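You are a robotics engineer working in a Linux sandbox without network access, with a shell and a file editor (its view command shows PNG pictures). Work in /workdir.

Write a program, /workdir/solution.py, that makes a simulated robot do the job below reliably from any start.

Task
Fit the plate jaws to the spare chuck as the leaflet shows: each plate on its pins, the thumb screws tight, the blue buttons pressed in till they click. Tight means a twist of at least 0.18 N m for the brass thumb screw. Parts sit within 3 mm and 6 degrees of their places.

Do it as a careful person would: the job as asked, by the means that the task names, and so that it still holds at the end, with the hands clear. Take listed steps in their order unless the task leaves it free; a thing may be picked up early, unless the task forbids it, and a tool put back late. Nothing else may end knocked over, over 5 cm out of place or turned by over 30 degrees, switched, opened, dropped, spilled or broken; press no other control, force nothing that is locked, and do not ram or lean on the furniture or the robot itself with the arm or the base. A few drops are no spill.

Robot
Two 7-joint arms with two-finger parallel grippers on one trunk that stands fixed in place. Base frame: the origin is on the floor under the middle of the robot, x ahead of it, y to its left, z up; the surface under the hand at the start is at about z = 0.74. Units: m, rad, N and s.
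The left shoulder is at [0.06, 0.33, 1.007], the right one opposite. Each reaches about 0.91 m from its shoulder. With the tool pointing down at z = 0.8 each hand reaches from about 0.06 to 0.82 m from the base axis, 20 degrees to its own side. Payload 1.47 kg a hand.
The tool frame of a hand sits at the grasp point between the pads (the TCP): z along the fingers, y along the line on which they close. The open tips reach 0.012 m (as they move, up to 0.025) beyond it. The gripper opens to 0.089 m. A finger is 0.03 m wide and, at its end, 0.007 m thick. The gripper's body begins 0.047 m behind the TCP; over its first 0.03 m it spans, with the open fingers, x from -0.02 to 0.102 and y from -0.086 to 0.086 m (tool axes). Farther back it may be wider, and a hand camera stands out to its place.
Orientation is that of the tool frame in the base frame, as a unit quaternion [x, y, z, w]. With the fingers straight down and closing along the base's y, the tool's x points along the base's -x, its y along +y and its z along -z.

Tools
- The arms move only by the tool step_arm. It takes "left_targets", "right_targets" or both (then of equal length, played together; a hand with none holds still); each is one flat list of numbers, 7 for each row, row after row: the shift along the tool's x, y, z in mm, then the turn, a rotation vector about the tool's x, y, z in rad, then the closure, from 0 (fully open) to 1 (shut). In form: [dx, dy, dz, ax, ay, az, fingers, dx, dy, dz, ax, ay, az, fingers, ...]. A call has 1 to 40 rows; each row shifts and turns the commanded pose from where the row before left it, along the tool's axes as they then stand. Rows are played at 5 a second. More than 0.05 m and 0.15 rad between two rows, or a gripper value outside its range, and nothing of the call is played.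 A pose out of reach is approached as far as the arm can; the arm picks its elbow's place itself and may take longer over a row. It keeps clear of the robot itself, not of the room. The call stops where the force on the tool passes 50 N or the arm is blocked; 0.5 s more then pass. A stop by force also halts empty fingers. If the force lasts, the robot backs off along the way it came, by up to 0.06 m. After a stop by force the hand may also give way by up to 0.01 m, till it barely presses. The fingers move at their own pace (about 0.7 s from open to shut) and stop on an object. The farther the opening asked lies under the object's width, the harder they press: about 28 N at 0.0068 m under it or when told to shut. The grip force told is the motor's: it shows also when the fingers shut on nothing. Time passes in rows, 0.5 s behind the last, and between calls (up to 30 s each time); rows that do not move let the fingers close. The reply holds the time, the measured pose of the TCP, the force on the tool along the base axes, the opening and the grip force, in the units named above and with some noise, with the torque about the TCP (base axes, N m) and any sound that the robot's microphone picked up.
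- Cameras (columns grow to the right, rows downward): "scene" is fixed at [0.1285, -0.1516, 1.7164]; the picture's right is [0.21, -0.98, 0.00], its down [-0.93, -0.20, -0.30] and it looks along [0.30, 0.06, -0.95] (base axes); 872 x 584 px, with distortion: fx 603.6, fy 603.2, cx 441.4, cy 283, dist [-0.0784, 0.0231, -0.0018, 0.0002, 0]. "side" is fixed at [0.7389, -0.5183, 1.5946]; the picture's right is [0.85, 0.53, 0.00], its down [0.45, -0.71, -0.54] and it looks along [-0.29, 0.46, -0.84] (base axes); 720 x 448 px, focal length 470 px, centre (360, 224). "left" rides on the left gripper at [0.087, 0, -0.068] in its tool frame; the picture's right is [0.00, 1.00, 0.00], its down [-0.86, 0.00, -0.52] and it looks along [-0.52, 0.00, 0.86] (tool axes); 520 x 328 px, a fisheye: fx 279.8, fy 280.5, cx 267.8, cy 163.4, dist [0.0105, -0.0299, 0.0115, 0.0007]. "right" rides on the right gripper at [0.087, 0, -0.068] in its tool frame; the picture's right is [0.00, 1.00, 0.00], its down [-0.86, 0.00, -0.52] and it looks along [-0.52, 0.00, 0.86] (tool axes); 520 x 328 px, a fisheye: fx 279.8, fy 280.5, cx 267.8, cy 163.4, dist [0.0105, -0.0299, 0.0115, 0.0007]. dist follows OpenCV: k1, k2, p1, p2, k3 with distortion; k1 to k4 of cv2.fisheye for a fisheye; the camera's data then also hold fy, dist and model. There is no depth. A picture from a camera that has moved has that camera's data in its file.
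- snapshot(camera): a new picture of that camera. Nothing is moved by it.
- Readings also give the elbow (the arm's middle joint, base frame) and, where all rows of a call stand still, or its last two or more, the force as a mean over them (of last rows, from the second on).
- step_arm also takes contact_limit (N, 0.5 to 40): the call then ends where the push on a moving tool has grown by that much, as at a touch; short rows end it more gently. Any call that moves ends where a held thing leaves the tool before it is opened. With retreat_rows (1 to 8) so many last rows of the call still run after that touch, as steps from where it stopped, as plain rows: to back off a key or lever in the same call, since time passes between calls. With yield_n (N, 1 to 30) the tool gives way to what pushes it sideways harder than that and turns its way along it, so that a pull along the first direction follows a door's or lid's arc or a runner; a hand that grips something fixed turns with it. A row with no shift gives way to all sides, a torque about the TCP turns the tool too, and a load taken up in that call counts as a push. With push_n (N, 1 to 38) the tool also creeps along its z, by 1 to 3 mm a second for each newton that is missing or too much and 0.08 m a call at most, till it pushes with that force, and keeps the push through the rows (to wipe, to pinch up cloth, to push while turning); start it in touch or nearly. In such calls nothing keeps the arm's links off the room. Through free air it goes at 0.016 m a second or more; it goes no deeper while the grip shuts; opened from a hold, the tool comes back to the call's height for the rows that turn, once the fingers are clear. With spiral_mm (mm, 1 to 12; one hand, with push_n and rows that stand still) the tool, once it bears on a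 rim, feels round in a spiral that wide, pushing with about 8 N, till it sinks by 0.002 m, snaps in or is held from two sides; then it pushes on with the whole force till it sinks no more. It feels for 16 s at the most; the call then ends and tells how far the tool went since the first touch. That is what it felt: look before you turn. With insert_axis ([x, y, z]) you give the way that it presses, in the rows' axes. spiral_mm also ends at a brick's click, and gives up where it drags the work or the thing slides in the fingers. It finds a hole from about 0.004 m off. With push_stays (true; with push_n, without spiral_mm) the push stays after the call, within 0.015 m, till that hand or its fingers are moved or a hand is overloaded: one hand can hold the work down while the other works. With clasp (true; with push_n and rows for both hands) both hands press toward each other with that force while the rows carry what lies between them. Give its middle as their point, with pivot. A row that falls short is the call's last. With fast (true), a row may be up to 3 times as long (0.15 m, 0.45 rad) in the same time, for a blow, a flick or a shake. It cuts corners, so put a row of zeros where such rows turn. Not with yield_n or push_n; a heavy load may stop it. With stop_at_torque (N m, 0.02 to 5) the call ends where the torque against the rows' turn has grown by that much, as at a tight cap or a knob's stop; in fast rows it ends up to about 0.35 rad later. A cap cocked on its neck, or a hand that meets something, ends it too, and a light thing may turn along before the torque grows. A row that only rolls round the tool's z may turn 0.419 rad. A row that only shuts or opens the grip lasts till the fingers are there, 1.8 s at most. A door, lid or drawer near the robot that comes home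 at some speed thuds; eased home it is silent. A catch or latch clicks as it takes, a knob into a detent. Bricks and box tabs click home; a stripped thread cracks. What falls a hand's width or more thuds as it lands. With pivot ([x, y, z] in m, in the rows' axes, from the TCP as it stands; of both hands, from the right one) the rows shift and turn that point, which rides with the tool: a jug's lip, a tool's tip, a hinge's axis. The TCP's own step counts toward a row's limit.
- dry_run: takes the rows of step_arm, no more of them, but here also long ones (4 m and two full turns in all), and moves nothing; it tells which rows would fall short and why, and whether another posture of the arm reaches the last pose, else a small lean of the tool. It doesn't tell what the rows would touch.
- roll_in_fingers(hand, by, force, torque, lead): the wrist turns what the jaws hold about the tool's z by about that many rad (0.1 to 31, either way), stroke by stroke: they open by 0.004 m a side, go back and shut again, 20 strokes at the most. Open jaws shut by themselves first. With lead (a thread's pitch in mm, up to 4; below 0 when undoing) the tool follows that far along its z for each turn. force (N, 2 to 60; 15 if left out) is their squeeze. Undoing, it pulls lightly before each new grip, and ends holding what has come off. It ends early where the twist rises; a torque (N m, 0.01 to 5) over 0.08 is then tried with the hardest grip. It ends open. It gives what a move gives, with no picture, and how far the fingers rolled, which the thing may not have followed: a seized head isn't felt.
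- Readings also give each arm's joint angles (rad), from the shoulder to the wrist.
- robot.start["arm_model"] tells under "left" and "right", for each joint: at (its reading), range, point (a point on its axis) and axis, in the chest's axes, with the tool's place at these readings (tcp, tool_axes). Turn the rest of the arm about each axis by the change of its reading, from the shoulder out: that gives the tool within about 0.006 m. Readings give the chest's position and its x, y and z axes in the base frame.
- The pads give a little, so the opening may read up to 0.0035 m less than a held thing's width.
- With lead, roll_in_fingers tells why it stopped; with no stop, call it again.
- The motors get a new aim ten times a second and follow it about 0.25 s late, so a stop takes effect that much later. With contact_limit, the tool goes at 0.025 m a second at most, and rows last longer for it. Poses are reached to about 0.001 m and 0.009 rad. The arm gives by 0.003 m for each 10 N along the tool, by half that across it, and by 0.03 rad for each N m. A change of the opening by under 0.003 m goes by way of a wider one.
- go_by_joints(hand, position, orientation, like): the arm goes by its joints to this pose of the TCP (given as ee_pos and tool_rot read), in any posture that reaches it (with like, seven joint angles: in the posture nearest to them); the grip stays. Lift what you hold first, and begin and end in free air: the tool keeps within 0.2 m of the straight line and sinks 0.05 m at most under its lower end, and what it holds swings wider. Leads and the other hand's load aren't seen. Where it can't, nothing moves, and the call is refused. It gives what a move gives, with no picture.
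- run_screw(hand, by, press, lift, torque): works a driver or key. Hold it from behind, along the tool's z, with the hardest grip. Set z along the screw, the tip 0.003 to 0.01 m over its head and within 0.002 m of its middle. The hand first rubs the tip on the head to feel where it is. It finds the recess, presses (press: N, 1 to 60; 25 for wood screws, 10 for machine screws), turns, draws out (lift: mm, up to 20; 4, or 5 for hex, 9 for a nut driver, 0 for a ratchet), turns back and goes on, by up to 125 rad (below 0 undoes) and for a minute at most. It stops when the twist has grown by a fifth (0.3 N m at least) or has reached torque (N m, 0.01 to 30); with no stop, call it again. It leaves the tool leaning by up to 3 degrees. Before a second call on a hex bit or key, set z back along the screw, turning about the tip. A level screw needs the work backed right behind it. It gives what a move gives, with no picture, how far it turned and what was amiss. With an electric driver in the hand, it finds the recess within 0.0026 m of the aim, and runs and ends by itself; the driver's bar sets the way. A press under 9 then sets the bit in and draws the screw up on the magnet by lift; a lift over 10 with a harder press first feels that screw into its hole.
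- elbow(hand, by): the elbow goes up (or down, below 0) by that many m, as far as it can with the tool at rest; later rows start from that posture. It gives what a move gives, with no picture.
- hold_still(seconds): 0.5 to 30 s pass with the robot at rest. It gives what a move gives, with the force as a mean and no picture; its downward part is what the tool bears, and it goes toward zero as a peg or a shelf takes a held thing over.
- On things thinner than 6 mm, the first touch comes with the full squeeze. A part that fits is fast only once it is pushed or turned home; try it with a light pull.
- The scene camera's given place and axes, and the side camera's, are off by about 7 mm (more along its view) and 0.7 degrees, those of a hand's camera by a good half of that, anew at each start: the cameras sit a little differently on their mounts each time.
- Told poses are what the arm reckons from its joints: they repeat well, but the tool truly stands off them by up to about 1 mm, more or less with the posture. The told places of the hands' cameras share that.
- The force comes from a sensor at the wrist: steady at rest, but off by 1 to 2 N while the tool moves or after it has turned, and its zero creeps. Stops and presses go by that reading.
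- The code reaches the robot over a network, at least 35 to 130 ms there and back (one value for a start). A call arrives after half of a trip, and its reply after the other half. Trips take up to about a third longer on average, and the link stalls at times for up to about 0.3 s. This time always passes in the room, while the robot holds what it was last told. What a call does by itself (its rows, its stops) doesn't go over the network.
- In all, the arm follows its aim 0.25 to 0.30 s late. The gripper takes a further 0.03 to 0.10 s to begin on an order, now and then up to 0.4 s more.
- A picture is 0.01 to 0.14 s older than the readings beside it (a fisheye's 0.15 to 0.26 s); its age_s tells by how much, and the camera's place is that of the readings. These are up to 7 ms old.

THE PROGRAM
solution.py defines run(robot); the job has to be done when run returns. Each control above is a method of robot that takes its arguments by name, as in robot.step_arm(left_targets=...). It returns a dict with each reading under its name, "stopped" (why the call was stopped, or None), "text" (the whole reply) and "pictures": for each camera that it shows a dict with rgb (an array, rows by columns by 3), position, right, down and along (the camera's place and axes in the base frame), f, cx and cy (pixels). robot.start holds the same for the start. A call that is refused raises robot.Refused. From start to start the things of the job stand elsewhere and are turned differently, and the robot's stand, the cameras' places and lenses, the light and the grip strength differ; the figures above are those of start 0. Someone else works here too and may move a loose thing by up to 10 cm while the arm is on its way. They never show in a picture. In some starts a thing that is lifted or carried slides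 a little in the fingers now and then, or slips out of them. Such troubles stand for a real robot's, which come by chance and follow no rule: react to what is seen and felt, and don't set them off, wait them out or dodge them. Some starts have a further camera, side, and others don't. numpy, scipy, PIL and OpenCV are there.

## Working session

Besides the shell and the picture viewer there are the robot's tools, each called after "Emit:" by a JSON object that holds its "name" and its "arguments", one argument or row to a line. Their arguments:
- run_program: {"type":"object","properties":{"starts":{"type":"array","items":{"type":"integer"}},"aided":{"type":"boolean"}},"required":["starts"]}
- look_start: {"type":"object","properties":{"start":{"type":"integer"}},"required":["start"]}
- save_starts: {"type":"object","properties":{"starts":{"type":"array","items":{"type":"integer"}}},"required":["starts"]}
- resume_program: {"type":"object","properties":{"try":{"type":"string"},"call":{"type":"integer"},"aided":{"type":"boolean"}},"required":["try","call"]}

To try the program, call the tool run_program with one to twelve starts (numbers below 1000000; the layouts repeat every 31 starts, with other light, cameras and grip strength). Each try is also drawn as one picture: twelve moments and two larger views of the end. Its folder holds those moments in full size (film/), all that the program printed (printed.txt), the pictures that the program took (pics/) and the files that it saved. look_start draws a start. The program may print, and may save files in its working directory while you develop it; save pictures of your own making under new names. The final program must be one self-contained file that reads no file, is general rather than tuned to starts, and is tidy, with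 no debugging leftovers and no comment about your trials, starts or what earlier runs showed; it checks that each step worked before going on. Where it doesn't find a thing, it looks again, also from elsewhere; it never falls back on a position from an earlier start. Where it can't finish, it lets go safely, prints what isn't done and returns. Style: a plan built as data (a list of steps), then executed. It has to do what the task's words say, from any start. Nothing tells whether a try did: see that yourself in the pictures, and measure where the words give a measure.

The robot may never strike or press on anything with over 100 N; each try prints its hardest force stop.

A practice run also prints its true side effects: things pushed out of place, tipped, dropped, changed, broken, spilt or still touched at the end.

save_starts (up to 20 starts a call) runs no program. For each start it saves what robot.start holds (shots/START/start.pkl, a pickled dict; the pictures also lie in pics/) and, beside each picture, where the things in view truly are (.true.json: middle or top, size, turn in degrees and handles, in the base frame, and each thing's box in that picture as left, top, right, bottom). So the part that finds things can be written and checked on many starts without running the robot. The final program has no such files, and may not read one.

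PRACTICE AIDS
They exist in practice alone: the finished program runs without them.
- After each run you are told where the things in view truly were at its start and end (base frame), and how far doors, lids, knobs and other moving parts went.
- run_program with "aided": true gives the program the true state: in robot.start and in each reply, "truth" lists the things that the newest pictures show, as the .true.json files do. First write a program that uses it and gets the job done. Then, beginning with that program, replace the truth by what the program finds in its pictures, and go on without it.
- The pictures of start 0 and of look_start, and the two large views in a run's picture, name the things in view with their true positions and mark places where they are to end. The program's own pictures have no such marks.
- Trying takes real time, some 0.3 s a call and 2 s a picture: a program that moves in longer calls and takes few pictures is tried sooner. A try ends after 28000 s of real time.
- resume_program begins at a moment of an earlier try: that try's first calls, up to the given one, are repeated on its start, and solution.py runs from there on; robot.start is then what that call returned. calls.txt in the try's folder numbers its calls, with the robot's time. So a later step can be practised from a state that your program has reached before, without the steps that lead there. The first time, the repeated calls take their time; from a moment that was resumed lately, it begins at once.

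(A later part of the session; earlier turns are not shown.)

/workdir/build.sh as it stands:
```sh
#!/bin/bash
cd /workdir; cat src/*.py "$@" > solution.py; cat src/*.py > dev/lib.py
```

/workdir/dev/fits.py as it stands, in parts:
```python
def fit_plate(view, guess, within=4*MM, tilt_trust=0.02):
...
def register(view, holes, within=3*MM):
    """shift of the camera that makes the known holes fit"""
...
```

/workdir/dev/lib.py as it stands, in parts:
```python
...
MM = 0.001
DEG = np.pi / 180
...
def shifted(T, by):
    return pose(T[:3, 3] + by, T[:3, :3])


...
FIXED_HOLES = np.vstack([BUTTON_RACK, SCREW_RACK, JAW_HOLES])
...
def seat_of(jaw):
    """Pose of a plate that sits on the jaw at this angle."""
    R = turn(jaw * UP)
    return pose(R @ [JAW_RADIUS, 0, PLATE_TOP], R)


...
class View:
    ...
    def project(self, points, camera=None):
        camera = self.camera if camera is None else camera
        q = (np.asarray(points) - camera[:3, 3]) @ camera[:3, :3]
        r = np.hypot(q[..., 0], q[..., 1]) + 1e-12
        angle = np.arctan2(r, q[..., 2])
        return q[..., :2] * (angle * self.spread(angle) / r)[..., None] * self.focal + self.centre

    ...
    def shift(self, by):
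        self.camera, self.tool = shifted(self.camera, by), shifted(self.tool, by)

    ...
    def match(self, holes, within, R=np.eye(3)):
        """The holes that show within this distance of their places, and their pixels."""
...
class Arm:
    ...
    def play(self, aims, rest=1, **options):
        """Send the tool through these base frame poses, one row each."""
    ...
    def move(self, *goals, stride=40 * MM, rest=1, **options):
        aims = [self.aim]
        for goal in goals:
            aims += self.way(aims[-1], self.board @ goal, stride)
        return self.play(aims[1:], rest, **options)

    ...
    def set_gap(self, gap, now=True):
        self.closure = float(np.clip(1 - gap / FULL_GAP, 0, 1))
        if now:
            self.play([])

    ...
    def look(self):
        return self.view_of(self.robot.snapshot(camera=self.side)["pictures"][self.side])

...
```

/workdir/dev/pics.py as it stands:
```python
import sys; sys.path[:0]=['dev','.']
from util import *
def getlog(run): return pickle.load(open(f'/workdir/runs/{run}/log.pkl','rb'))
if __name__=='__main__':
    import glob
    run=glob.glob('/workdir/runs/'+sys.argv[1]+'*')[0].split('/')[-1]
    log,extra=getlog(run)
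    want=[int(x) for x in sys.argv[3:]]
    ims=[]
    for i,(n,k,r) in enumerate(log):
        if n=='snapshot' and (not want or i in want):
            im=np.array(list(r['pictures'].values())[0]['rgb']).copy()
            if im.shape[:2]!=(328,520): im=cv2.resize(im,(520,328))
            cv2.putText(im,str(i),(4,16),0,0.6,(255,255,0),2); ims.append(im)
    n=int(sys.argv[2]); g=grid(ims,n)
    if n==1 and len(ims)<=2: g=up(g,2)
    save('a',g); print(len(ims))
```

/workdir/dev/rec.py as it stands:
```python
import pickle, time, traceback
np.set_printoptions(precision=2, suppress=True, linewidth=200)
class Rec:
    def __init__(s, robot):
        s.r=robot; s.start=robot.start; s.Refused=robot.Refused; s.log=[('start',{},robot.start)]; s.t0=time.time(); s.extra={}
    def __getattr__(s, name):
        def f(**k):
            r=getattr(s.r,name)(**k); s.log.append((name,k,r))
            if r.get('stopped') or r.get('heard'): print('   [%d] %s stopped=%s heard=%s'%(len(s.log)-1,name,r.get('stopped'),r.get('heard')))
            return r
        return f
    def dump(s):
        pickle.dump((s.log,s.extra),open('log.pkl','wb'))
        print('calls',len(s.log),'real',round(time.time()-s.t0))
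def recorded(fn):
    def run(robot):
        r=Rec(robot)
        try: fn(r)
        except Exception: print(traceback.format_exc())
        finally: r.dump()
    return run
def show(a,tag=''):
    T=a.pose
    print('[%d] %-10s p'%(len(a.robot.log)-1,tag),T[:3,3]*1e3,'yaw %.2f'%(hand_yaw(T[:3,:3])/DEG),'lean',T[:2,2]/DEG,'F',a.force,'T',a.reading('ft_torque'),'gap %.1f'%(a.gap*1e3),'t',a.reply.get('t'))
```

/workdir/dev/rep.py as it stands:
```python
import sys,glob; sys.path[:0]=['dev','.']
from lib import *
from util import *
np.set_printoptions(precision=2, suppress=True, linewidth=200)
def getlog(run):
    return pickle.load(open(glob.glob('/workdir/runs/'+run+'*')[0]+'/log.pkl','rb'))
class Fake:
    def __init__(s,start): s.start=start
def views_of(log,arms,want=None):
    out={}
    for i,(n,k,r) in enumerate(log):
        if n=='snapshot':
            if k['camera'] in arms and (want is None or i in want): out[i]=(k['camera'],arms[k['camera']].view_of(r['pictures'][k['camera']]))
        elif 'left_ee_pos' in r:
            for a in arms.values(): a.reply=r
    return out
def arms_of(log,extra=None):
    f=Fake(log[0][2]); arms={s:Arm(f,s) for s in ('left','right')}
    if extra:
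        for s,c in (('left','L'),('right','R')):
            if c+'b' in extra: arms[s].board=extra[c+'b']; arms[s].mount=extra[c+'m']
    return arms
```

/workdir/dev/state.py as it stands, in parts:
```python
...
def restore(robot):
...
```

Emit:
{"name": "resume_program", "arguments": {
  "try": "009_start1",
  "call": 57
}}

```text
start 1: the program ran to its end; ended at 134 s after 26 calls; force stops 0; side effects: jaw screw is still touched; picture: runs/011_start1/film.png
truly, at the start (base frame, m): aluminium jaw plate middle [0.373, 0.273, 0.765], turned -90.0 degrees; aluminium jaw plate middle [0.521, 0.273, 0.765], turned -90.0 degrees; aluminium jaw plate middle [0.373, 0.18, 0.765], turned -90.0 degrees; aluminium jaw plate middle [0.521, 0.18, 0.765], turned -90.0 degrees; brass thumb screw middle [0.276, 0.067, 0.757], turned 0.0 degrees; brass thumb screw middle [0.281, -0.063, 0.757], turned -148.0 degrees; brass thumb screw middle [0.334, 0.045, 0.769], turned 67.0 degrees; brass thumb screw middle [0.499, -0.236, 0.769], turned -134.0 degrees; blue rubber button middle [0.574, 0.122, 0.765], turned 15.0 degrees; blue rubber button middle [0.341, -0.021, 0.765], turned 149.0 degrees; blue rubber button middle [0.33, -0.256, 0.753], turned -71.0 degrees; blue rubber button middle [0.513, -0.074, 0.765], turned 120.0 degrees; blue rubber button middle [0.284, -0.155, 0.753], turned -164.0 degrees; blue rubber button middle [0.555, -0.02, 0.765], turned 100.0 degrees; blue rubber button middle [0.445, -0.26, 0.749], turned 179.0 degrees; blue rubber button middle [0.576, -0.221, 0.765], turned -130.0 degrees
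truly, at the end (base frame, m): aluminium jaw plate middle [0.373, 0.273, 0.765], turned -90.0 degrees; aluminium jaw plate middle [0.521, 0.273, 0.765], turned -90.0 degrees; aluminium jaw plate middle [0.431, 0.15, 0.766], turned -96.0 degrees; aluminium jaw plate middle [0.521, 0.18, 0.765], turned -90.0 degrees; brass thumb screw middle [0.276, 0.067, 0.757], turned 0.0 degrees; brass thumb screw middle [0.281, -0.063, 0.757], turned -148.0 degrees; brass thumb screw middle [0.431, 0.089, 0.828], turned 66.0 degrees; brass thumb screw middle [0.499, -0.236, 0.769], turned -134.0 degrees; blue rubber button middle [0.574, 0.122, 0.765], turned 15.0 degrees; blue rubber button middle [0.341, -0.021, 0.765], turned 149.0 degrees; blue rubber button middle [0.33, -0.256, 0.753], turned -71.0 degrees; blue rubber button middle [0.513, -0.074, 0.765], turned 120.0 degrees; blue rubber button middle [0.284, -0.155, 0.753], turned -164.0 degrees; blue rubber button middle [0.555, -0.02, 0.765], turned 100.0 degrees; blue rubber button middle [0.445, -0.26, 0.749], turned 179.0 degrees; blue rubber button middle [0.576, -0.221, 0.765], turned -130.0 degrees
   [1] step_arm stopped=None heard=thud
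[-0.1   0.01  0.01]
[10]            p [-101.28    9.56   59.07] yaw -0.01 lean [-0.08 -0.02] F [-0.9  0.3  0.1] T [ 0.13 -0.15 -0.02] gap 44.8 t 107.1
[13] shut       p [-101.38    9.56   59.17] yaw -0.01 lean [0.03 0.1 ] F [-1.   0.5  0.1] T [ 0.07 -0.16 -0.02] gap 26.0 t 109.5
[15]            p [-101.03   10.09  154.37] yaw -0.01 lean [0.03 0.1 ] F [-1.3  0.6 -1.1] T [ 0.1  -0.22 -0.02] gap 26.0 t 111.5
[17]            p [ -0.13  53.56 148.41] yaw -0.01 lean [ 0.03 -0.02] F [-1.   1.2 -0.7] T [-0.01 -0.16 -0.03] gap 26.0 t 113.0
[19]            p [ -0.12  53.86 131.91] yaw -0.01 lean [0.03 0.1 ] F [-0.8  0.5 -0.5] T [ 0.1  -0.14 -0.02] gap 26.0 t 114.2
[21] touch      p [ -0.31  54.16 124.71] yaw -0.01 lean [0.03 0.1 ] F [-0.1  0.5 -0.7] T [-0.08 -0.02  0.  ] gap 26.0 t 116.5
{'stopped': None, 't': 134.3, 'the right tool went since the first touch': [-0.0036, -0.0006, -0.0006]}
[23] spiral     p [ -3.71  53.16 118.11] yaw -0.01 lean [ 0.14 -0.13] F [-4.81 -3.19  7.3 ] T [-0.16  0.02 -0.02] gap 26.0 t 134.3
calls 25 real 88
```

```bash
cd /workdir && python3 - <<'EOF'
import sys; sys.path[:0]=['dev','.']
from rep import *
log,ex=getlog('011')
for i in range(0,6):
    n,k,r=log[i]; print(i,n,{a:(np.round(b,2) if a.endswith('targets') else b) for a,b in k.items()},[r.get(x) for x in ('t','stopped','left_ee_pos','left_tool_rot','left_ft_force','left_finger_gap')])
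EOF
ls runs/011_start1 runs/011_start1/film; python3 dev/pics.py 011 3
```

```text
0 start {} [93.1, None, [0.4352, 0.1022, 0.8358], [0.0, 1.0, -0.002, 0.001], [-1.9, 1.0, 4.4], 0.0552]
1 step_arm {'left_targets': array([0.  , 0.  , 0.  , 0.  , 0.  , 0.  , 0.21])} [94.8, None, [0.4352, 0.1022, 0.8359], [0.0, 1.0, -0.002, 0.0], [0.3, 0.0, 0.3], 0.0704]
2 step_arm {'left_targets': array([0.  , 0.  , 0.  , 0.  , 0.  , 0.  , 0.21, 0.  , 0.  , 0.  , 0.  , 0.  , 0.  , 0.21])} [95.8, None, [0.4352, 0.1022, 0.8359], [0.0, 1.0, -0.002, 0.0], [0.3, -0.2, 0.3], 0.0704]
3 step_arm {'left_targets': array([ -0.13,  -0.11, -30.05,  -0.  ,   0.  ,  -0.  ,   0.21,  -0.1 ,  -0.11, -30.05,   0.  ,   0.  ,  -0.  ,   0.21,   0.  ,   0.  ,   0.  ,   0.  ,   0.  ,   0.  ,   0.21])} [97.1, None, [0.435, 0.102, 0.8935], [0.0, 1.0, -0.002, 0.001], [-0.1, -0.2, 0.1], 0.0704]
4 snapshot {'camera': 'left'} [None, None, None, None, None, None]
5 step_arm {'left_targets': array([  6.57,  22.87,  -8.1 ,  -0.  ,  -0.  ,  -0.12,   0.21,   3.76,  23.5 ,  -8.09,  -0.  ,  -0.  ,  -0.12,   0.21,   0.89,  23.78,  -8.09,  -0.  ,  -0.  ,  -0.12,   0.21,  -1.98,  23.72,  -8.08,
        -0.  ,  -0.  ,  -0.12,   0.21,  -4.83,  23.31,  -8.07,  -0.  ,  -0.  ,  -0.12,   0.21,  -7.61,  22.56,  -8.06,  -0.  ,  -0.  ,  -0.12,   0.21, -10.28,  21.48,  -8.05,  -0.  ,  -0.  ,  -0.12,
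         0.21, -12.79,  20.09,  -8.04,  -0.  ,  -0.  ,  -0.12,   0.21, -15.12,  18.4 ,  -8.04,  -0.  ,  -0.  ,  -0.12,   0.21, -17.23,  16.45,  -8.03,  -0.  ,  -0.  ,  -0.12,   0.21, -19.09,  14.25,
        -8.02,  -0.  ,  -0.  ,  -0.12,   0.21, -20.67,  11.85,  -8.02,  -0.  ,  -0.  ,  -0.12,   0.21, -21.95,   9.28,  -8.01,  -0.  ,  -0.  ,  -0.12,   0.21,   0.  ,   0.  ,   0.  ,   0.  ,   0.  ,
         0.  ,   0.21])} [100.7, None, [0.3494, 0.3997, 0.9973], [0.708, -0.706, 0.0, 0.001], [-0.1, -0.7, -0.3], 0.0704]
runs/011_start1:
calls.txt
film
film.png
log.pkl
pics
printed.txt
solution.py

runs/011_start1/film:
00_90s.png
01_90s.png
02_96s.png
03_96s.png
04_104s.png
05_104s.png
06_111s.png
07_111s.png
08_134s.png
09_134s.png
10_134s.png
11_134s.png
10
```

View /workdir/v/a.png

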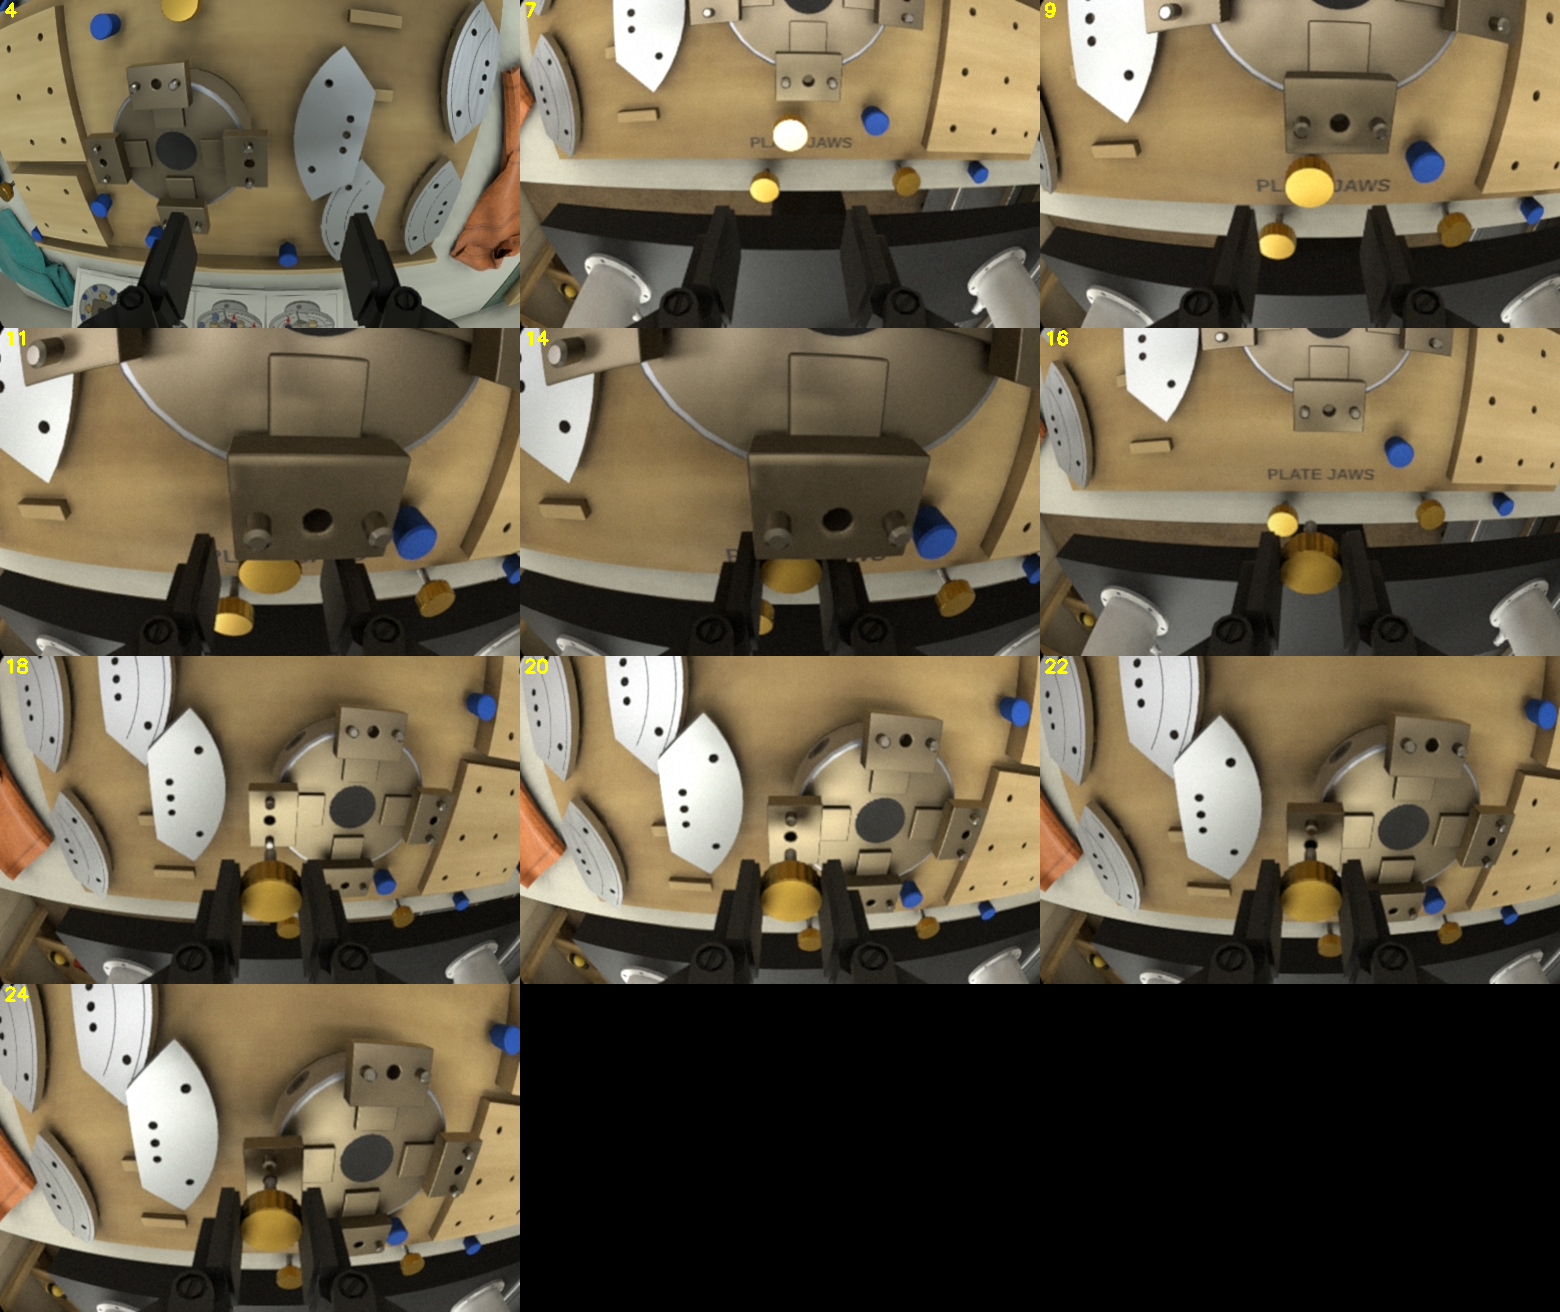

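```bash
cd /workdir && cat > dev/e9.py <<'EOF'
def rep(r): print({k:v for k,v in r.items() if not k.startswith(('left_','right_','chest','text','pictures','left j','right j'))})
@recorded
def run(robot):
    L,R=restore(robot); L.closure=1
    S=seat_of(90*DEG)
    def see(tag):
        v=L.look(); register(v,FIXED_HOLES[:13].tolist() and np.delete(FIXED_HOLES,13,0)); P,q=fit_plate(v,S)
        if P is not None: print(tag,'plate',P[:3,3]*1e3,'normal',P[:2,2]/DEG,'yaw',np.arctan2(P[1,0],P[0,0])/DEG,q)
    show(L); see('start')
    for f in (10,20,32):
        rep(L.play([],rest=10,push_n=f)); show(L,'push %d'%f); see('pushed')
        z=L.pose
        L.move(shifted(z,[0,0,f*0.0003+0.002]),stride=0.002,rest=3); show(L,'pull'); see('pulled')
    rep(L.play([],rest=10,push_n=25)); show(L,'push')
    L.set_gap(59*MM); show(L); see('59'); see('59')
    L.set_gap(63*MM); show(L); see('63')
    L.set_gap(70*MM); show(L); see('70')
EOF
./build.sh dev/rec.py dev/fits.py dev/state.py dev/e9.py
```

```text
(no output)
```

Emit:
{"name": "resume_program", "arguments": {
  "try": "009_start1",
  "call": 57
}}

```text
start 1: the program ran to its end; ended at 116 s after 23 calls; force stops 0; side effects: none; picture: runs/012_start1/film.png
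truly, at the start (base frame, m): aluminium jaw plate middle [0.373, 0.273, 0.765], turned -90.0 degrees; aluminium jaw plate middle [0.521, 0.273, 0.765], turned -90.0 degrees; aluminium jaw plate middle [0.373, 0.18, 0.765], turned -90.0 degrees; aluminium jaw plate middle [0.521, 0.18, 0.765], turned -90.0 degrees; brass thumb screw middle [0.276, 0.067, 0.757], turned 0.0 degrees; brass thumb screw middle [0.281, -0.063, 0.757], turned -148.0 degrees; brass thumb screw middle [0.334, 0.045, 0.769], turned 67.0 degrees; brass thumb screw middle [0.499, -0.236, 0.769], turned -134.0 degrees; blue rubber button middle [0.574, 0.122, 0.765], turned 15.0 degrees; blue rubber button middle [0.341, -0.021, 0.765], turned 149.0 degrees; blue rubber button middle [0.33, -0.256, 0.753], turned -71.0 degrees; blue rubber button middle [0.513, -0.074, 0.765], turned 120.0 degrees; blue rubber button middle [0.284, -0.155, 0.753], turned -164.0 degrees; blue rubber button middle [0.555, -0.02, 0.765], turned 100.0 degrees; blue rubber button middle [0.445, -0.26, 0.749], turned 179.0 degrees; blue rubber button middle [0.576, -0.221, 0.765], turned -130.0 degrees
truly, at the end (base frame, m): aluminium jaw plate middle [0.373, 0.273, 0.765], turned -90.0 degrees; aluminium jaw plate middle [0.521, 0.273, 0.765], turned -90.0 degrees; aluminium jaw plate middle [0.436, 0.102, 0.817], turned 90.0 degrees; aluminium jaw plate middle [0.521, 0.18, 0.765], turned -90.0 degrees; brass thumb screw middle [0.276, 0.067, 0.757], turned 0.0 degrees; brass thumb screw middle [0.281, -0.063, 0.757], turned -148.0 degrees; brass thumb screw middle [0.334, 0.045, 0.769], turned 67.0 degrees; brass thumb screw middle [0.499, -0.236, 0.769], turned -134.0 degrees; blue rubber button middle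 [0.574, 0.122, 0.765], turned 15.0 degrees; blue rubber button middle [0.341, -0.021, 0.765], turned 149.0 degrees; blue rubber button middle [0.33, -0.256, 0.753], turned -71.0 degrees; blue rubber button middle [0.513, -0.074, 0.765], turned 120.0 degrees; blue rubber button middle [0.284, -0.155, 0.753], turned -164.0 degrees; blue rubber button middle [0.555, -0.02, 0.765], turned 100.0 degrees; blue rubber button middle [0.445, -0.26, 0.749], turned 179.0 degrees; blue rubber button middle [0.576, -0.221, 0.765], turned -130.0 degrees
't': 96.1}
[2] push 10    p [ 1.37 66.98 95.84] yaw 179.59 lean [ 0.26 -0.21] F [-3.61  2.22  8.79] T [ 0.07  0.07 -0.04] gap 55.2 t 96.1
pushed plate [-0.16 54.06 83.22] normal [-0.01  0.12] yaw 89.85666798530531 (5, np.float64(0.01285539313026254))
[4] pull       p [ 1.27 66.59 96.34] yaw 179.70 lean [ 0.14 -0.21] F [-0.2 -0.4 -1.4] T [ 0.06 -0.02  0.01] gap 55.2 t 98.1
pulled plate [ 0.21 53.25 82.63] normal [0.02 0.25] yaw 89.96432250095657 (5, np.float64(0.02079723251546674))
{'stopped': None, 't': 100.9}
[6] push 20    p [ 1.67 66.48 95.24] yaw 179.47 lean [ 0.37 -0.33] F [-9.01  5.56 18.18] T [ 0.11  0.1  -0.07] gap 55.2 t 100.9
pushed plate [ 0.2  53.56 82.49] normal [-0.07  0.37] yaw 89.90904270059113 (5, np.float64(0.016292936943054958))
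[8] pull       p [ 1.67 66.48 95.34] yaw 179.47 lean [ 0.37 -0.33] F [-1.6   0.71  2.5 ] T [0.08 0.01 0.01] gap 55.2 t 103.3
pulled plate [ 0.07 53.75 82.96] normal [-0.09  0.31] yaw 89.85657504931999 (5, np.float64(0.01690478686941038))
{'stopped': None, 't': 106.1}
[10] push 32    p [ 2.68 66.88 93.44] yaw 179.36 lean [ 0.36 -1.13] F [-11.91   8.98  30.77] T [-0.22  0.32 -0.18] gap 54.8 t 106.1
pushed plate [ 0.18 53.8  83.03] normal [-0.14  1.07] yaw 89.82805946820987 (5, np.float64(0.041345888486690754))
[12] pull       p [ 2.58 66.88 93.64] yaw 179.59 lean [ 0.36 -0.9 ] F [-1.9   2.11  7.1 ] T [-0.18 -0.02 -0.07] gap 54.8 t 108.8
pulled plate [ 0.09 53.59 82.78] normal [0.08 0.84] yaw 90.20847776227399 (5, np.float64(0.03371310202822891))
{'stopped': None, 't': 111.6}
[14] push       p [ 2.88 66.87 93.44] yaw 179.24 lean [ 0.36 -1.25] F [-8.2   9.15 25.18] T [-0.25  0.27 -0.28] gap 54.8 t 111.6
[15]            p [ 2.78 66.88 93.54] yaw 179.24 lean [ 0.36 -1.25] F [-0.1  0.   0.1] T [ 0.   -0.01  0.02] gap 59.2 t 113.9
59 plate [ 0.1  53.53 82.63] normal [-0.06  0.05] yaw 89.93859329418335 (5, np.float64(0.03052975336154755))
59 plate [ 0.1  53.57 82.62] normal [-0.06 -0.01] yaw 89.97384650869205 (5, np.float64(0.04318981331114863))
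[18]            p [ 2.78 66.88 93.64] yaw 179.24 lean [ 0.36 -1.25] F [-0.2 -0.1  0.2] T [ 0.02 -0.02  0.01] gap 63.2 t 115.0
63 plate [ 0.12 53.56 82.58] normal [-0.09  0.07] yaw 89.98860887328247 (5, np.float64(0.029924748264083794))
[20]            p [ 2.78 66.88 93.54] yaw 179.24 lean [ 0.36 -1.25] F [ 0.2 -0.   0.1] T [0.   0.03 0.02] gap 70.4 t 116.2
70 plate [ 0.14 53.54 82.61] normal [-0.08 -0.  ] yaw 89.94033195326705 (5, np.float64(0.04650667327915995))
calls 22 real 68
```

```bash
cd /workdir && cat > dev/e9.py <<'EOF'
@recorded
def run(robot):
    L,R=restore(robot); L.closure=1
    S=seat_of(90*DEG)
    def see(tag):
        v=L.look(); register(v,np.delete(FIXED_HOLES,13,0)); P,q=fit_plate(v,S)
        if P is not None: print(tag,'plate',P[:3,3]*1e3,'normal',P[:2,2]/DEG,'yaw',np.arctan2(P[1,0],P[0,0])/DEG,q)
    def dz(d,tag):
        L.reply=robot.step_arm(left_targets=[0,0,d/2,0,0,0,1]*2+[0,0,0,0,0,0,1]*3); show(L,tag)
    show(L)
    # commanded is 1.5 mm below measured
    dz(-4.5,'pull')
    for d in (6,8,11,14):
        dz(d,'push %d'%d); dz(-d,'pull')
    see('end')
EOF
./build.sh dev/rec.py dev/fits.py dev/state.py dev/e9.py
```

```text
(no output)
```

Emit:
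{"name": "resume_program", "arguments": {
  "try": "009_start1",
  "call": 57
}}

```text
start 1: the program ran to its end; ended at 108 s after 12 calls; force stops 0; side effects: jaw plate is still touched; picture: runs/013_start1/film.png
truly, at the start (base frame, m): aluminium jaw plate middle [0.373, 0.273, 0.765], turned -90.0 degrees; aluminium jaw plate middle [0.521, 0.273, 0.765], turned -90.0 degrees; aluminium jaw plate middle [0.373, 0.18, 0.765], turned -90.0 degrees; aluminium jaw plate middle [0.521, 0.18, 0.765], turned -90.0 degrees; brass thumb screw middle [0.276, 0.067, 0.757], turned 0.0 degrees; brass thumb screw middle [0.281, -0.063, 0.757], turned -148.0 degrees; brass thumb screw middle [0.334, 0.045, 0.769], turned 67.0 degrees; brass thumb screw middle [0.499, -0.236, 0.769], turned -134.0 degrees; blue rubber button middle [0.574, 0.122, 0.765], turned 15.0 degrees; blue rubber button middle [0.341, -0.021, 0.765], turned 149.0 degrees; blue rubber button middle [0.33, -0.256, 0.753], turned -71.0 degrees; blue rubber button middle [0.513, -0.074, 0.765], turned 120.0 degrees; blue rubber button middle [0.284, -0.155, 0.753], turned -164.0 degrees; blue rubber button middle [0.555, -0.02, 0.765], turned 100.0 degrees; blue rubber button middle [0.445, -0.26, 0.749], turned 179.0 degrees; blue rubber button middle [0.576, -0.221, 0.765], turned -130.0 degrees
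truly, at the end (base frame, m): aluminium jaw plate middle [0.373, 0.273, 0.765], turned -90.0 degrees; aluminium jaw plate middle [0.521, 0.273, 0.765], turned -90.0 degrees; aluminium jaw plate middle [0.435, 0.103, 0.821], turned 90.0 degrees; aluminium jaw plate middle [0.521, 0.18, 0.765], turned -90.0 degrees; brass thumb screw middle [0.276, 0.067, 0.757], turned 0.0 degrees; brass thumb screw middle [0.281, -0.063, 0.757], turned -148.0 degrees; brass thumb screw middle [0.334, 0.045, 0.769], turned 67.0 degrees; brass thumb screw middle [0.499, -0.236, 0.769], turned -134.0 degrees; blue rubber button middle [0.574, 0.122, 0.765], turned 15.0 degrees; blue rubber button middle [0.341, -0.021, 0.765], turned 149.0 degrees; blue rubber button middle [0.33, -0.256, 0.753], turned -71.0 degrees; blue rubber button middle [0.513, -0.074, 0.765], turned 120.0 degrees; blue rubber button middle [0.284, -0.155, 0.753], turned -164.0 degrees; blue rubber button middle [0.555, -0.02, 0.765], turned 100.0 degrees; blue rubber button middle [0.445, -0.26, 0.749], turned 179.0 degrees; blue rubber button middle [0.576, -0.221, 0.765], turned -130.0 degrees
[0]            p [ 1.27 67.09 95.84] yaw 179.59 lean [ 0.26 -0.21] F [-1.9   1.01  4.4 ] T [ 0.05  0.01 -0.02] gap 55.2 t 93.1
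[1] pull       p [ 1.17 66.89 97.34] yaw 179.70 lean [ 0.14 -0.21] F [-0.1  0.1 -1.2] T [ 0.   -0.01  0.01] gap 55.2 t 95.0
[2] push 6     p [ 1.27 66.59 95.54] yaw 179.59 lean [ 0.14 -0.21] F [-4.2   2.33  8.09] T [ 0.09  0.05 -0.03] gap 55.2 t 96.6
[3] pull       p [ 1.36 66.48 97.34] yaw 179.70 lean [ 0.14 -0.21] F [-0.2 -0.5 -1.6] T [ 0.08 -0.01  0.01] gap 55.2 t 98.3
[4] push 8     p [ 1.27 66.49 95.64] yaw 179.59 lean [ 0.14 -0.21] F [-6.1   3.64 11.79] T [ 0.08  0.08 -0.04] gap 55.2 t 99.9
[5] pull       p [ 1.36 66.48 97.24] yaw 179.70 lean [ 0.14 -0.21] F [ 0.  -0.1 -1.5] T [0.01 0.03 0.  ] gap 55.2 t 101.6
[6] push 11    p [ 1.37 66.49 95.44] yaw 179.59 lean [ 0.25 -0.33] F [-8.9   5.66 18.18] T [ 0.09  0.12 -0.05] gap 55.2 t 103.2
[7] pull       p [ 1.17 66.79 97.34] yaw 179.70 lean [ 0.14 -0.21] F [-0.4 -0.1 -1. ] T [ 0.02 -0.06  0.  ] gap 55.2 t 104.9
[8] push 14    p [ 2.37 66.38 93.74] yaw 179.36 lean [ 0.37 -0.44] F [-8.31  5.55 19.78] T [ 0.02  0.11 -0.1 ] gap 54.8 t 106.5
[9] pull       p [ 1.37 67.48 97.64] yaw 179.70 lean [ 0.14 -0.21] F [ 1.5   0.09 -1.6 ] T [0.04 0.   0.03] gap 54.8 t 108.2
calls 11 real 31
```

```bash
cd /workdir && python3 - <<'EOF'
import numpy as np
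x,y=np.meshgrid(np.arange(40,95,0.05),np.arange(-70,70,0.05))
m=(np.hypot(x,y)<95)&(abs(y)<x-3.3)
print(x[m].mean(), m.sum()*0.0025*10*2.7e-6*9.81)
EOF
cat > dev/e9.py <<'EOF'
@recorded
def run(robot):
    L,R=restore(robot); L.closure=1
    S=seat_of(90*DEG)
    def see(tag):
        v=L.look(); register(v,np.delete(FIXED_HOLES,13,0)); P,q=fit_plate(v,S)
        if P is not None: print(tag,'plate',P[:3,3]*1e3,'normal',P[:2,2]/DEG,'yaw',np.arctan2(P[1,0],P[0,0])/DEG,q)
        return P
    def d(dy,dz,c,tag):
        L.reply=robot.step_arm(left_targets=[0,dy,dz,0,0,0,c]+[0,0,0,0,0,0,c]*2); show(L,tag)
    cl=lambda g:1-g/88.8
    show(L)
    for k,(dy,dz,g) in enumerate([(0,0,59),(0,2,59),(0,-1.5,70),(1.5,2,59),(-1.5,2,59),(-1.5,2,70),(1.5,2,70),(0,2,70)]):
        print('variant',dy,dz,g)
        d(dy,dz,1,'load'); d(0,0,cl(g),'open')
        if see('open') is None: return
        if g<70: d(0,0,cl(70),'open')
        d(-dy*0,0,1,'shut')
EOF
./build.sh dev/rec.py dev/fits.py dev/state.py dev/e9.py
```

```text
66.27302016648572 1.4051916348750002
```

Emit:
{"name": "resume_program", "arguments": {
  "try": "009_start1",
  "call": 57
}}

```text
start 1: the program ran to its end; ended at 97 s after 5 calls; force stops 0; side effects: none; picture: runs/014_start1/film.png
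truly, at the start (base frame, m): aluminium jaw plate middle [0.373, 0.273, 0.765], turned -90.0 degrees; aluminium jaw plate middle [0.521, 0.273, 0.765], turned -90.0 degrees; aluminium jaw plate middle [0.373, 0.18, 0.765], turned -90.0 degrees; aluminium jaw plate middle [0.521, 0.18, 0.765], turned -90.0 degrees; brass thumb screw middle [0.276, 0.067, 0.757], turned 0.0 degrees; brass thumb screw middle [0.281, -0.063, 0.757], turned -148.0 degrees; brass thumb screw middle [0.334, 0.045, 0.769], turned 67.0 degrees; brass thumb screw middle [0.499, -0.236, 0.769], turned -134.0 degrees; blue rubber button middle [0.574, 0.122, 0.765], turned 15.0 degrees; blue rubber button middle [0.341, -0.021, 0.765], turned 149.0 degrees; blue rubber button middle [0.33, -0.256, 0.753], turned -71.0 degrees; blue rubber button middle [0.513, -0.074, 0.765], turned 120.0 degrees; blue rubber button middle [0.284, -0.155, 0.753], turned -164.0 degrees; blue rubber button middle [0.555, -0.02, 0.765], turned 100.0 degrees; blue rubber button middle [0.445, -0.26, 0.749], turned 179.0 degrees; blue rubber button middle [0.576, -0.221, 0.765], turned -130.0 degrees
truly, at the end (base frame, m): aluminium jaw plate middle [0.373, 0.273, 0.765], turned -90.0 degrees; aluminium jaw plate middle [0.521, 0.273, 0.765], turned -90.0 degrees; aluminium jaw plate middle [0.432, 0.149, 0.766], turned -93.0 degrees; aluminium jaw plate middle [0.521, 0.18, 0.765], turned -90.0 degrees; brass thumb screw middle [0.276, 0.067, 0.757], turned 0.0 degrees; brass thumb screw middle [0.281, -0.063, 0.757], turned -148.0 degrees; brass thumb screw middle [0.334, 0.045, 0.769], turned 67.0 degrees; brass thumb screw middle [0.499, -0.236, 0.769], turned -134.0 degrees; blue rubber button middle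 [0.574, 0.122, 0.765], turned 15.0 degrees; blue rubber button middle [0.341, -0.021, 0.765], turned 149.0 degrees; blue rubber button middle [0.33, -0.256, 0.753], turned -71.0 degrees; blue rubber button middle [0.513, -0.074, 0.765], turned 120.0 degrees; blue rubber button middle [0.284, -0.155, 0.753], turned -164.0 degrees; blue rubber button middle [0.555, -0.02, 0.765], turned 100.0 degrees; blue rubber button middle [0.445, -0.26, 0.749], turned 179.0 degrees; blue rubber button middle [0.576, -0.221, 0.765], turned -130.0 degrees
[0]            p [ 1.27 67.09 95.84] yaw 179.59 lean [ 0.26 -0.21] F [-1.9   1.01  4.4 ] T [ 0.05  0.01 -0.02] gap 55.2 t 93.1
variant 0 0 59
[1] load       p [ 1.27 67.09 95.84] yaw 179.59 lean [ 0.26 -0.21] F [-1.8   0.81  4.3 ] T [ 0.07  0.03 -0.02] gap 55.2 t 94.5
[2] open       p [ 1.27 67.09 95.94] yaw 179.59 lean [ 0.14 -0.21] F [ 0.1 -0.2  0.2] T [0.03 0.01 0.01] gap 59.2 t 96.4
calls 4 real 11
```

```bash
cd /workdir && cat runs/012_start1/calls.txt | tail -26 && cat > dev/e9.py <<'EOF'
@recorded
def run(robot):
    L,R=restore(robot); L.closure=1
    S=seat_of(90*DEG)
    def see(tag):
        v=L.look(); register(v,np.delete(FIXED_HOLES,13,0)); P,q=fit_plate(v,S)
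        if P is not None: print(tag,'plate',P[:3,3]*1e3,'normal',P[:2,2]/DEG,'yaw',np.arctan2(P[1,0],P[0,0])/DEG,q)
        return P
    def d(dy,dz,c,tag):
        L.reply=robot.step_arm(left_targets=[0,dy,dz,0,0,0,c]+[0,0,0,0,0,0,c]*2); show(L,tag)
    cl=lambda g:1-g/88.8
    show(L); see('s')
    d(0,0,1,'shut'); d(0,0,1,'shut'); see('shut')
    for k in range(4): d(0,-1.5,1,'pull')
    see('pulled')
EOF
./build.sh dev/rec.py dev/fits.py dev/state.py dev/e9.py
```

```text
55 90.8 s step_arm
56 90.9 s snapshot
57 93.1 s step_arm
58 93.2 s snapshot
59 93.3 s snapshot
60 93.4 s snapshot
61 96.1 s step_arm
62 96.2 s snapshot
63 98.1 s step_arm
64 98.2 s snapshot
65 100.9 s step_arm
66 101.0 s snapshot
67 103.3 s step_arm
68 103.4 s snapshot
69 106.1 s step_arm
70 106.2 s snapshot
71 108.8 s step_arm
72 108.8 s snapshot
73 111.6 s step_arm
74 113.9 s step_arm
75 114.0 s snapshot
76 114.1 s snapshot
77 115.0 s step_arm
78 115.1 s snapshot
79 116.2 s step_arm
80 116.3 s snapshot
```

Emit:
{"name": "resume_program", "arguments": {
  "try": "012_start1",
  "call": 79
}}

```text
start 1: the program ran to its end; ended at 125 s after 11 calls; force stops 0; side effects: plate chuck is still touched; jaw plate is still touched; picture: runs/015_start1/film.png
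truly, at the start (base frame, m): aluminium jaw plate middle [0.373, 0.273, 0.765], turned -90.0 degrees; aluminium jaw plate middle [0.521, 0.273, 0.765], turned -90.0 degrees; aluminium jaw plate middle [0.373, 0.18, 0.765], turned -90.0 degrees; aluminium jaw plate middle [0.521, 0.18, 0.765], turned -90.0 degrees; brass thumb screw middle [0.276, 0.067, 0.757], turned 0.0 degrees; brass thumb screw middle [0.281, -0.063, 0.757], turned -148.0 degrees; brass thumb screw middle [0.334, 0.045, 0.769], turned 67.0 degrees; brass thumb screw middle [0.499, -0.236, 0.769], turned -134.0 degrees; blue rubber button middle [0.574, 0.122, 0.765], turned 15.0 degrees; blue rubber button middle [0.341, -0.021, 0.765], turned 149.0 degrees; blue rubber button middle [0.33, -0.256, 0.753], turned -71.0 degrees; blue rubber button middle [0.513, -0.074, 0.765], turned 120.0 degrees; blue rubber button middle [0.284, -0.155, 0.753], turned -164.0 degrees; blue rubber button middle [0.555, -0.02, 0.765], turned 100.0 degrees; blue rubber button middle [0.445, -0.26, 0.749], turned 179.0 degrees; blue rubber button middle [0.576, -0.221, 0.765], turned -130.0 degrees
truly, at the end (base frame, m): aluminium jaw plate middle [0.373, 0.273, 0.765], turned -90.0 degrees; aluminium jaw plate middle [0.521, 0.273, 0.765], turned -90.0 degrees; aluminium jaw plate middle [0.436, 0.102, 0.817], turned 90.0 degrees; aluminium jaw plate middle [0.521, 0.18, 0.765], turned -90.0 degrees; brass thumb screw middle [0.276, 0.067, 0.757], turned 0.0 degrees; brass thumb screw middle [0.281, -0.063, 0.757], turned -148.0 degrees; brass thumb screw middle [0.334, 0.045, 0.769], turned 67.0 degrees; brass thumb screw middle [0.499, -0.236, 0.769], turned -134.0 degrees; blue rubber button middle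 [0.574, 0.122, 0.765], turned 15.0 degrees; blue rubber button middle [0.341, -0.021, 0.765], turned 149.0 degrees; blue rubber button middle [0.33, -0.256, 0.753], turned -71.0 degrees; blue rubber button middle [0.513, -0.074, 0.765], turned 120.0 degrees; blue rubber button middle [0.284, -0.155, 0.753], turned -164.0 degrees; blue rubber button middle [0.555, -0.02, 0.765], turned 100.0 degrees; blue rubber button middle [0.445, -0.26, 0.749], turned 179.0 degrees; blue rubber button middle [0.576, -0.221, 0.765], turned -130.0 degrees
[0]            p [ 2.58 66.88 93.54] yaw 179.24 lean [ 0.36 -1.25] F [ 0.2 -0.   0.1] T [0.   0.03 0.02] gap 70.4 t 116.2
s plate [ 0.17 53.53 82.53] normal [-0.11  0.07] yaw 89.98028689156719 (5, np.float64(0.029522279096238127))
[2] shut       p [ 2.58 66.88 93.64] yaw 179.24 lean [ 0.36 -1.25] F [-0.1 -0.2 -0. ] T [ 0.04 -0.03  0.02] gap 55.2 t 118.3
[3] shut       p [ 2.58 66.88 93.64] yaw 179.24 lean [ 0.36 -1.25] F [ 0.1 -0.1 -0.1] T [0.02 0.   0.02] gap 55.2 t 119.5
shut plate [ 0.27 53.33 82.28] normal [-0.09  0.09] yaw 89.9073247569654 (5, np.float64(0.021971066763504177))
[5] pull       p [ 2.68 66.78 93.54] yaw 179.47 lean [ 0.48 -1.13] F [-6.9   6.84 21.48] T [-0.14  0.2  -0.22] gap 55.2 t 120.9
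[6] pull       p [ 2.78 66.78 93.54] yaw 179.47 lean [ 0.48 -1.13] F [-3.61  4.22 16.29] T [-0.16  0.16 -0.17] gap 55.2 t 122.2
[7] pull       p [ 2.78 66.78 93.54] yaw 179.58 lean [ 0.48 -1.13] F [-3.11  3.82 14.69] T [-0.19  0.14 -0.19] gap 55.2 t 123.6
[8] pull       p [ 2.78 66.78 93.54] yaw 179.58 lean [ 0.48 -1.13] F [-2.12  1.01 10.4 ] T [-0.14  0.1  -0.09] gap 55.2 t 124.8
pulled plate [ 0.32 53.29 82.64] normal [-0.23  0.1 ] yaw 90.12538732524129 (5, np.float64(0.027431345994566207))
calls 10 real 24
```

```bash
cd /workdir && cat > dev/e9.py <<'EOF'
@recorded
def run(robot):
    L,R=restore(robot); L.closure=1
    S=seat_of(90*DEG)
    def see(tag):
        v=L.look(); register(v,np.delete(FIXED_HOLES,13,0)); P,q=fit_plate(v,S)
        if P is not None: print(tag,'plate',P[:3,3]*1e3,'normal',P[:2,2]/DEG,'yaw',np.arctan2(P[1,0],P[0,0])/DEG,q)
        return P
    def d(dy,dz,c,tag):
        L.reply=robot.step_arm(left_targets=[0,dy,dz,0,0,0,c]+[0,0,0,0,0,0,c]*2); show(L,tag)
    cl=lambda g:1-g/88.8
    show(L); see('s')
    d(-1.5,-1,1,'inward'); see('in'); d(0,0,cl(59),'open')
    if see('open') is None: return
    d(0,0,1,'shut'); d(1.5,-3,1,'lift'); see('lift'); d(1.5,3,1,'outward'); see('out'); d(0,0,cl(59),'open')
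    if see('open') is None: return
EOF
./build.sh dev/rec.py dev/fits.py dev/state.py dev/e9.py
```

```text
(no output)
```

Emit:
{"name": "resume_program", "arguments": {
  "try": "009_start1",
  "call": 57
}}

```text
start 1: the program ran to its end; ended at 103 s after 14 calls; force stops 0; side effects: none; picture: runs/016_start1/film.png
truly, at the start (base frame, m): aluminium jaw plate middle [0.373, 0.273, 0.765], turned -90.0 degrees; aluminium jaw plate middle [0.521, 0.273, 0.765], turned -90.0 degrees; aluminium jaw plate middle [0.373, 0.18, 0.765], turned -90.0 degrees; aluminium jaw plate middle [0.521, 0.18, 0.765], turned -90.0 degrees; brass thumb screw middle [0.276, 0.067, 0.757], turned 0.0 degrees; brass thumb screw middle [0.281, -0.063, 0.757], turned -148.0 degrees; brass thumb screw middle [0.334, 0.045, 0.769], turned 67.0 degrees; brass thumb screw middle [0.499, -0.236, 0.769], turned -134.0 degrees; blue rubber button middle [0.574, 0.122, 0.765], turned 15.0 degrees; blue rubber button middle [0.341, -0.021, 0.765], turned 149.0 degrees; blue rubber button middle [0.33, -0.256, 0.753], turned -71.0 degrees; blue rubber button middle [0.513, -0.074, 0.765], turned 120.0 degrees; blue rubber button middle [0.284, -0.155, 0.753], turned -164.0 degrees; blue rubber button middle [0.555, -0.02, 0.765], turned 100.0 degrees; blue rubber button middle [0.445, -0.26, 0.749], turned 179.0 degrees; blue rubber button middle [0.576, -0.221, 0.765], turned -130.0 degrees
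truly, at the end (base frame, m): aluminium jaw plate middle [0.373, 0.273, 0.765], turned -90.0 degrees; aluminium jaw plate middle [0.521, 0.273, 0.765], turned -90.0 degrees; aluminium jaw plate middle [0.435, 0.103, 0.817], turned 90.0 degrees; aluminium jaw plate middle [0.521, 0.18, 0.765], turned -90.0 degrees; brass thumb screw middle [0.276, 0.067, 0.757], turned 0.0 degrees; brass thumb screw middle [0.281, -0.063, 0.757], turned -148.0 degrees; brass thumb screw middle [0.334, 0.045, 0.769], turned 67.0 degrees; brass thumb screw middle [0.499, -0.236, 0.769], turned -134.0 degrees; blue rubber button middle [0.574, 0.122, 0.765], turned 15.0 degrees; blue rubber button middle [0.341, -0.021, 0.765], turned 149.0 degrees; blue rubber button middle [0.33, -0.256, 0.753], turned -71.0 degrees; blue rubber button middle [0.513, -0.074, 0.765], turned 120.0 degrees; blue rubber button middle [0.284, -0.155, 0.753], turned -164.0 degrees; blue rubber button middle [0.555, -0.02, 0.765], turned 100.0 degrees; blue rubber button middle [0.445, -0.26, 0.749], turned 179.0 degrees; blue rubber button middle [0.576, -0.221, 0.765], turned -130.0 degrees
[0]            p [ 1.27 67.09 95.84] yaw 179.59 lean [ 0.26 -0.21] F [-1.9   1.01  4.4 ] T [ 0.05  0.01 -0.02] gap 55.2 t 93.1
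s plate [-0.08 54.04 82.99] normal [0.02 0.19] yaw 89.86303614215113 (5, np.float64(0.022939099886909165))
[2] inward     p [ 1.27 66.79 95.94] yaw 179.70 lean [ 0.14 -0.1 ] F [-1.89  2.71  3.3 ] T [ 0.07 -0.03  0.01] gap 55.2 t 94.7
in plate [ 0.53 52.71 81.42] normal [-0.07  0.22] yaw 89.98744197245209 (5, np.float64(0.01653614021188707))
[4] open       p [ 1.27 66.89 95.94] yaw 179.70 lean [ 0.14 -0.21] F [-0.  -0.2  0.3] T [ 0.03 -0.01  0.  ] gap 59.2 t 96.5
open plate [-0.01 53.58 82.65] normal [-0.04 -0.  ] yaw 89.91247409625952 (5, np.float64(0.02314148198042108))
[6] shut       p [ 1.37 66.98 95.94] yaw 179.70 lean [ 0.14 -0.33] F [-0.  -0.4 -0. ] T [ 0.04 -0.01  0.01] gap 54.8 t 98.2
[7] lift       p [ 1.47 66.88 96.34] yaw 179.70 lean [ 0.14 -0.21] F [-0.3 -0.3 -1.5] T [ 0.05 -0.04  0.01] gap 54.8 t 99.4
lift plate [ 0.13 53.37 82.6 ] normal [-0.19 -0.13] yaw 89.987038920758 (5, np.float64(0.023411139437966723))
[9] outward    p [ 1.37 67.19 95.74] yaw 179.59 lean [ 0.14 -0.33] F [-1.21 -0.99  2.9 ] T [-0.03  0.04  0.  ] gap 54.8 t 100.8
out plate [ 0.25 54.04 82.15] normal [-0.18 -0.  ] yaw 89.90085497234523 (5, np.float64(0.022415611134244787))
[11] open       p [ 1.29 68.79 93.74] yaw 179.59 lean [ 0.14 -0.33] F [-0.1  0.  -0. ] T [ 0.01 -0.02  0.01] gap 59.2 t 102.4
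open plate [ 0.19 55.09 83.32] normal [-0.02  5.62] yaw 89.96003205365145 (5, np.float64(0.020434625691435695))
calls 13 real 33
```

```bash
cd /workdir
cat > dev/e9.py <<'EOF'
@recorded
def run(robot):
    L,R=restore(robot); L.closure=1
    S=seat_of(90*DEG)
    def see(tag):
        v=L.look(); kept,px=v.match(np.delete(FIXED_HOLES,13,0),3*MM); H=np.delete(FIXED_HOLES,13,0)[kept,:3]
        r=least_squares(lambda x:np.r_[(v.project(H-x*MM)-px).ravel(),x*0.1],np.zeros(3),loss='soft_l1',f_scale=0.2); v.shift(r.x*MM)
        P,q=fit_plate(v,S)
        if P is not None: print('   ',tag,kept,'plate',P[:3,3]*1e3,'normal',P[:2,2]/DEG,'yaw %.2f'%(np.arctan2(P[1,0],P[0,0])/DEG))
        return P
    def d(rows,c,tag):
        L.reply=robot.step_arm(left_targets=sum([[dx,dy,dz,0,0,az*DEG,c] for dx,dy,dz,az in rows],[])+[0,0,0,0,0,0,c]*1); show(L,tag)
    cl=lambda g:1-g/88.8
    d([(0,-0.3,-4,0)],1,'free')
    for dx,az,inw in [(0,0,2.5),(0.7,0,2.5),(-0.7,0,2.5),(0,0.4,2.5),(0,-0.4,2.5),(1.4,0,2.5),(-1.4,0,2.5),(0,0.8,2.5),(0,-0.8,2.5),(0,1.2,2.5),(0,0,1),(0,0,0.5)]:
        print('variant',dx,az,inw)
        d([(dx,-inw,0,az),(0,0,0,0),(0,0,3,0)],1,'inward'); d([],cl(59),'open')
        if see('open') is None: return
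        d([],1,'shut'); d([(-dx,inw,-3,-az)],1,'free')
EOF
./build.sh dev/rec.py dev/fits.py dev/state.py dev/e9.py
```

```text
(no output)
```

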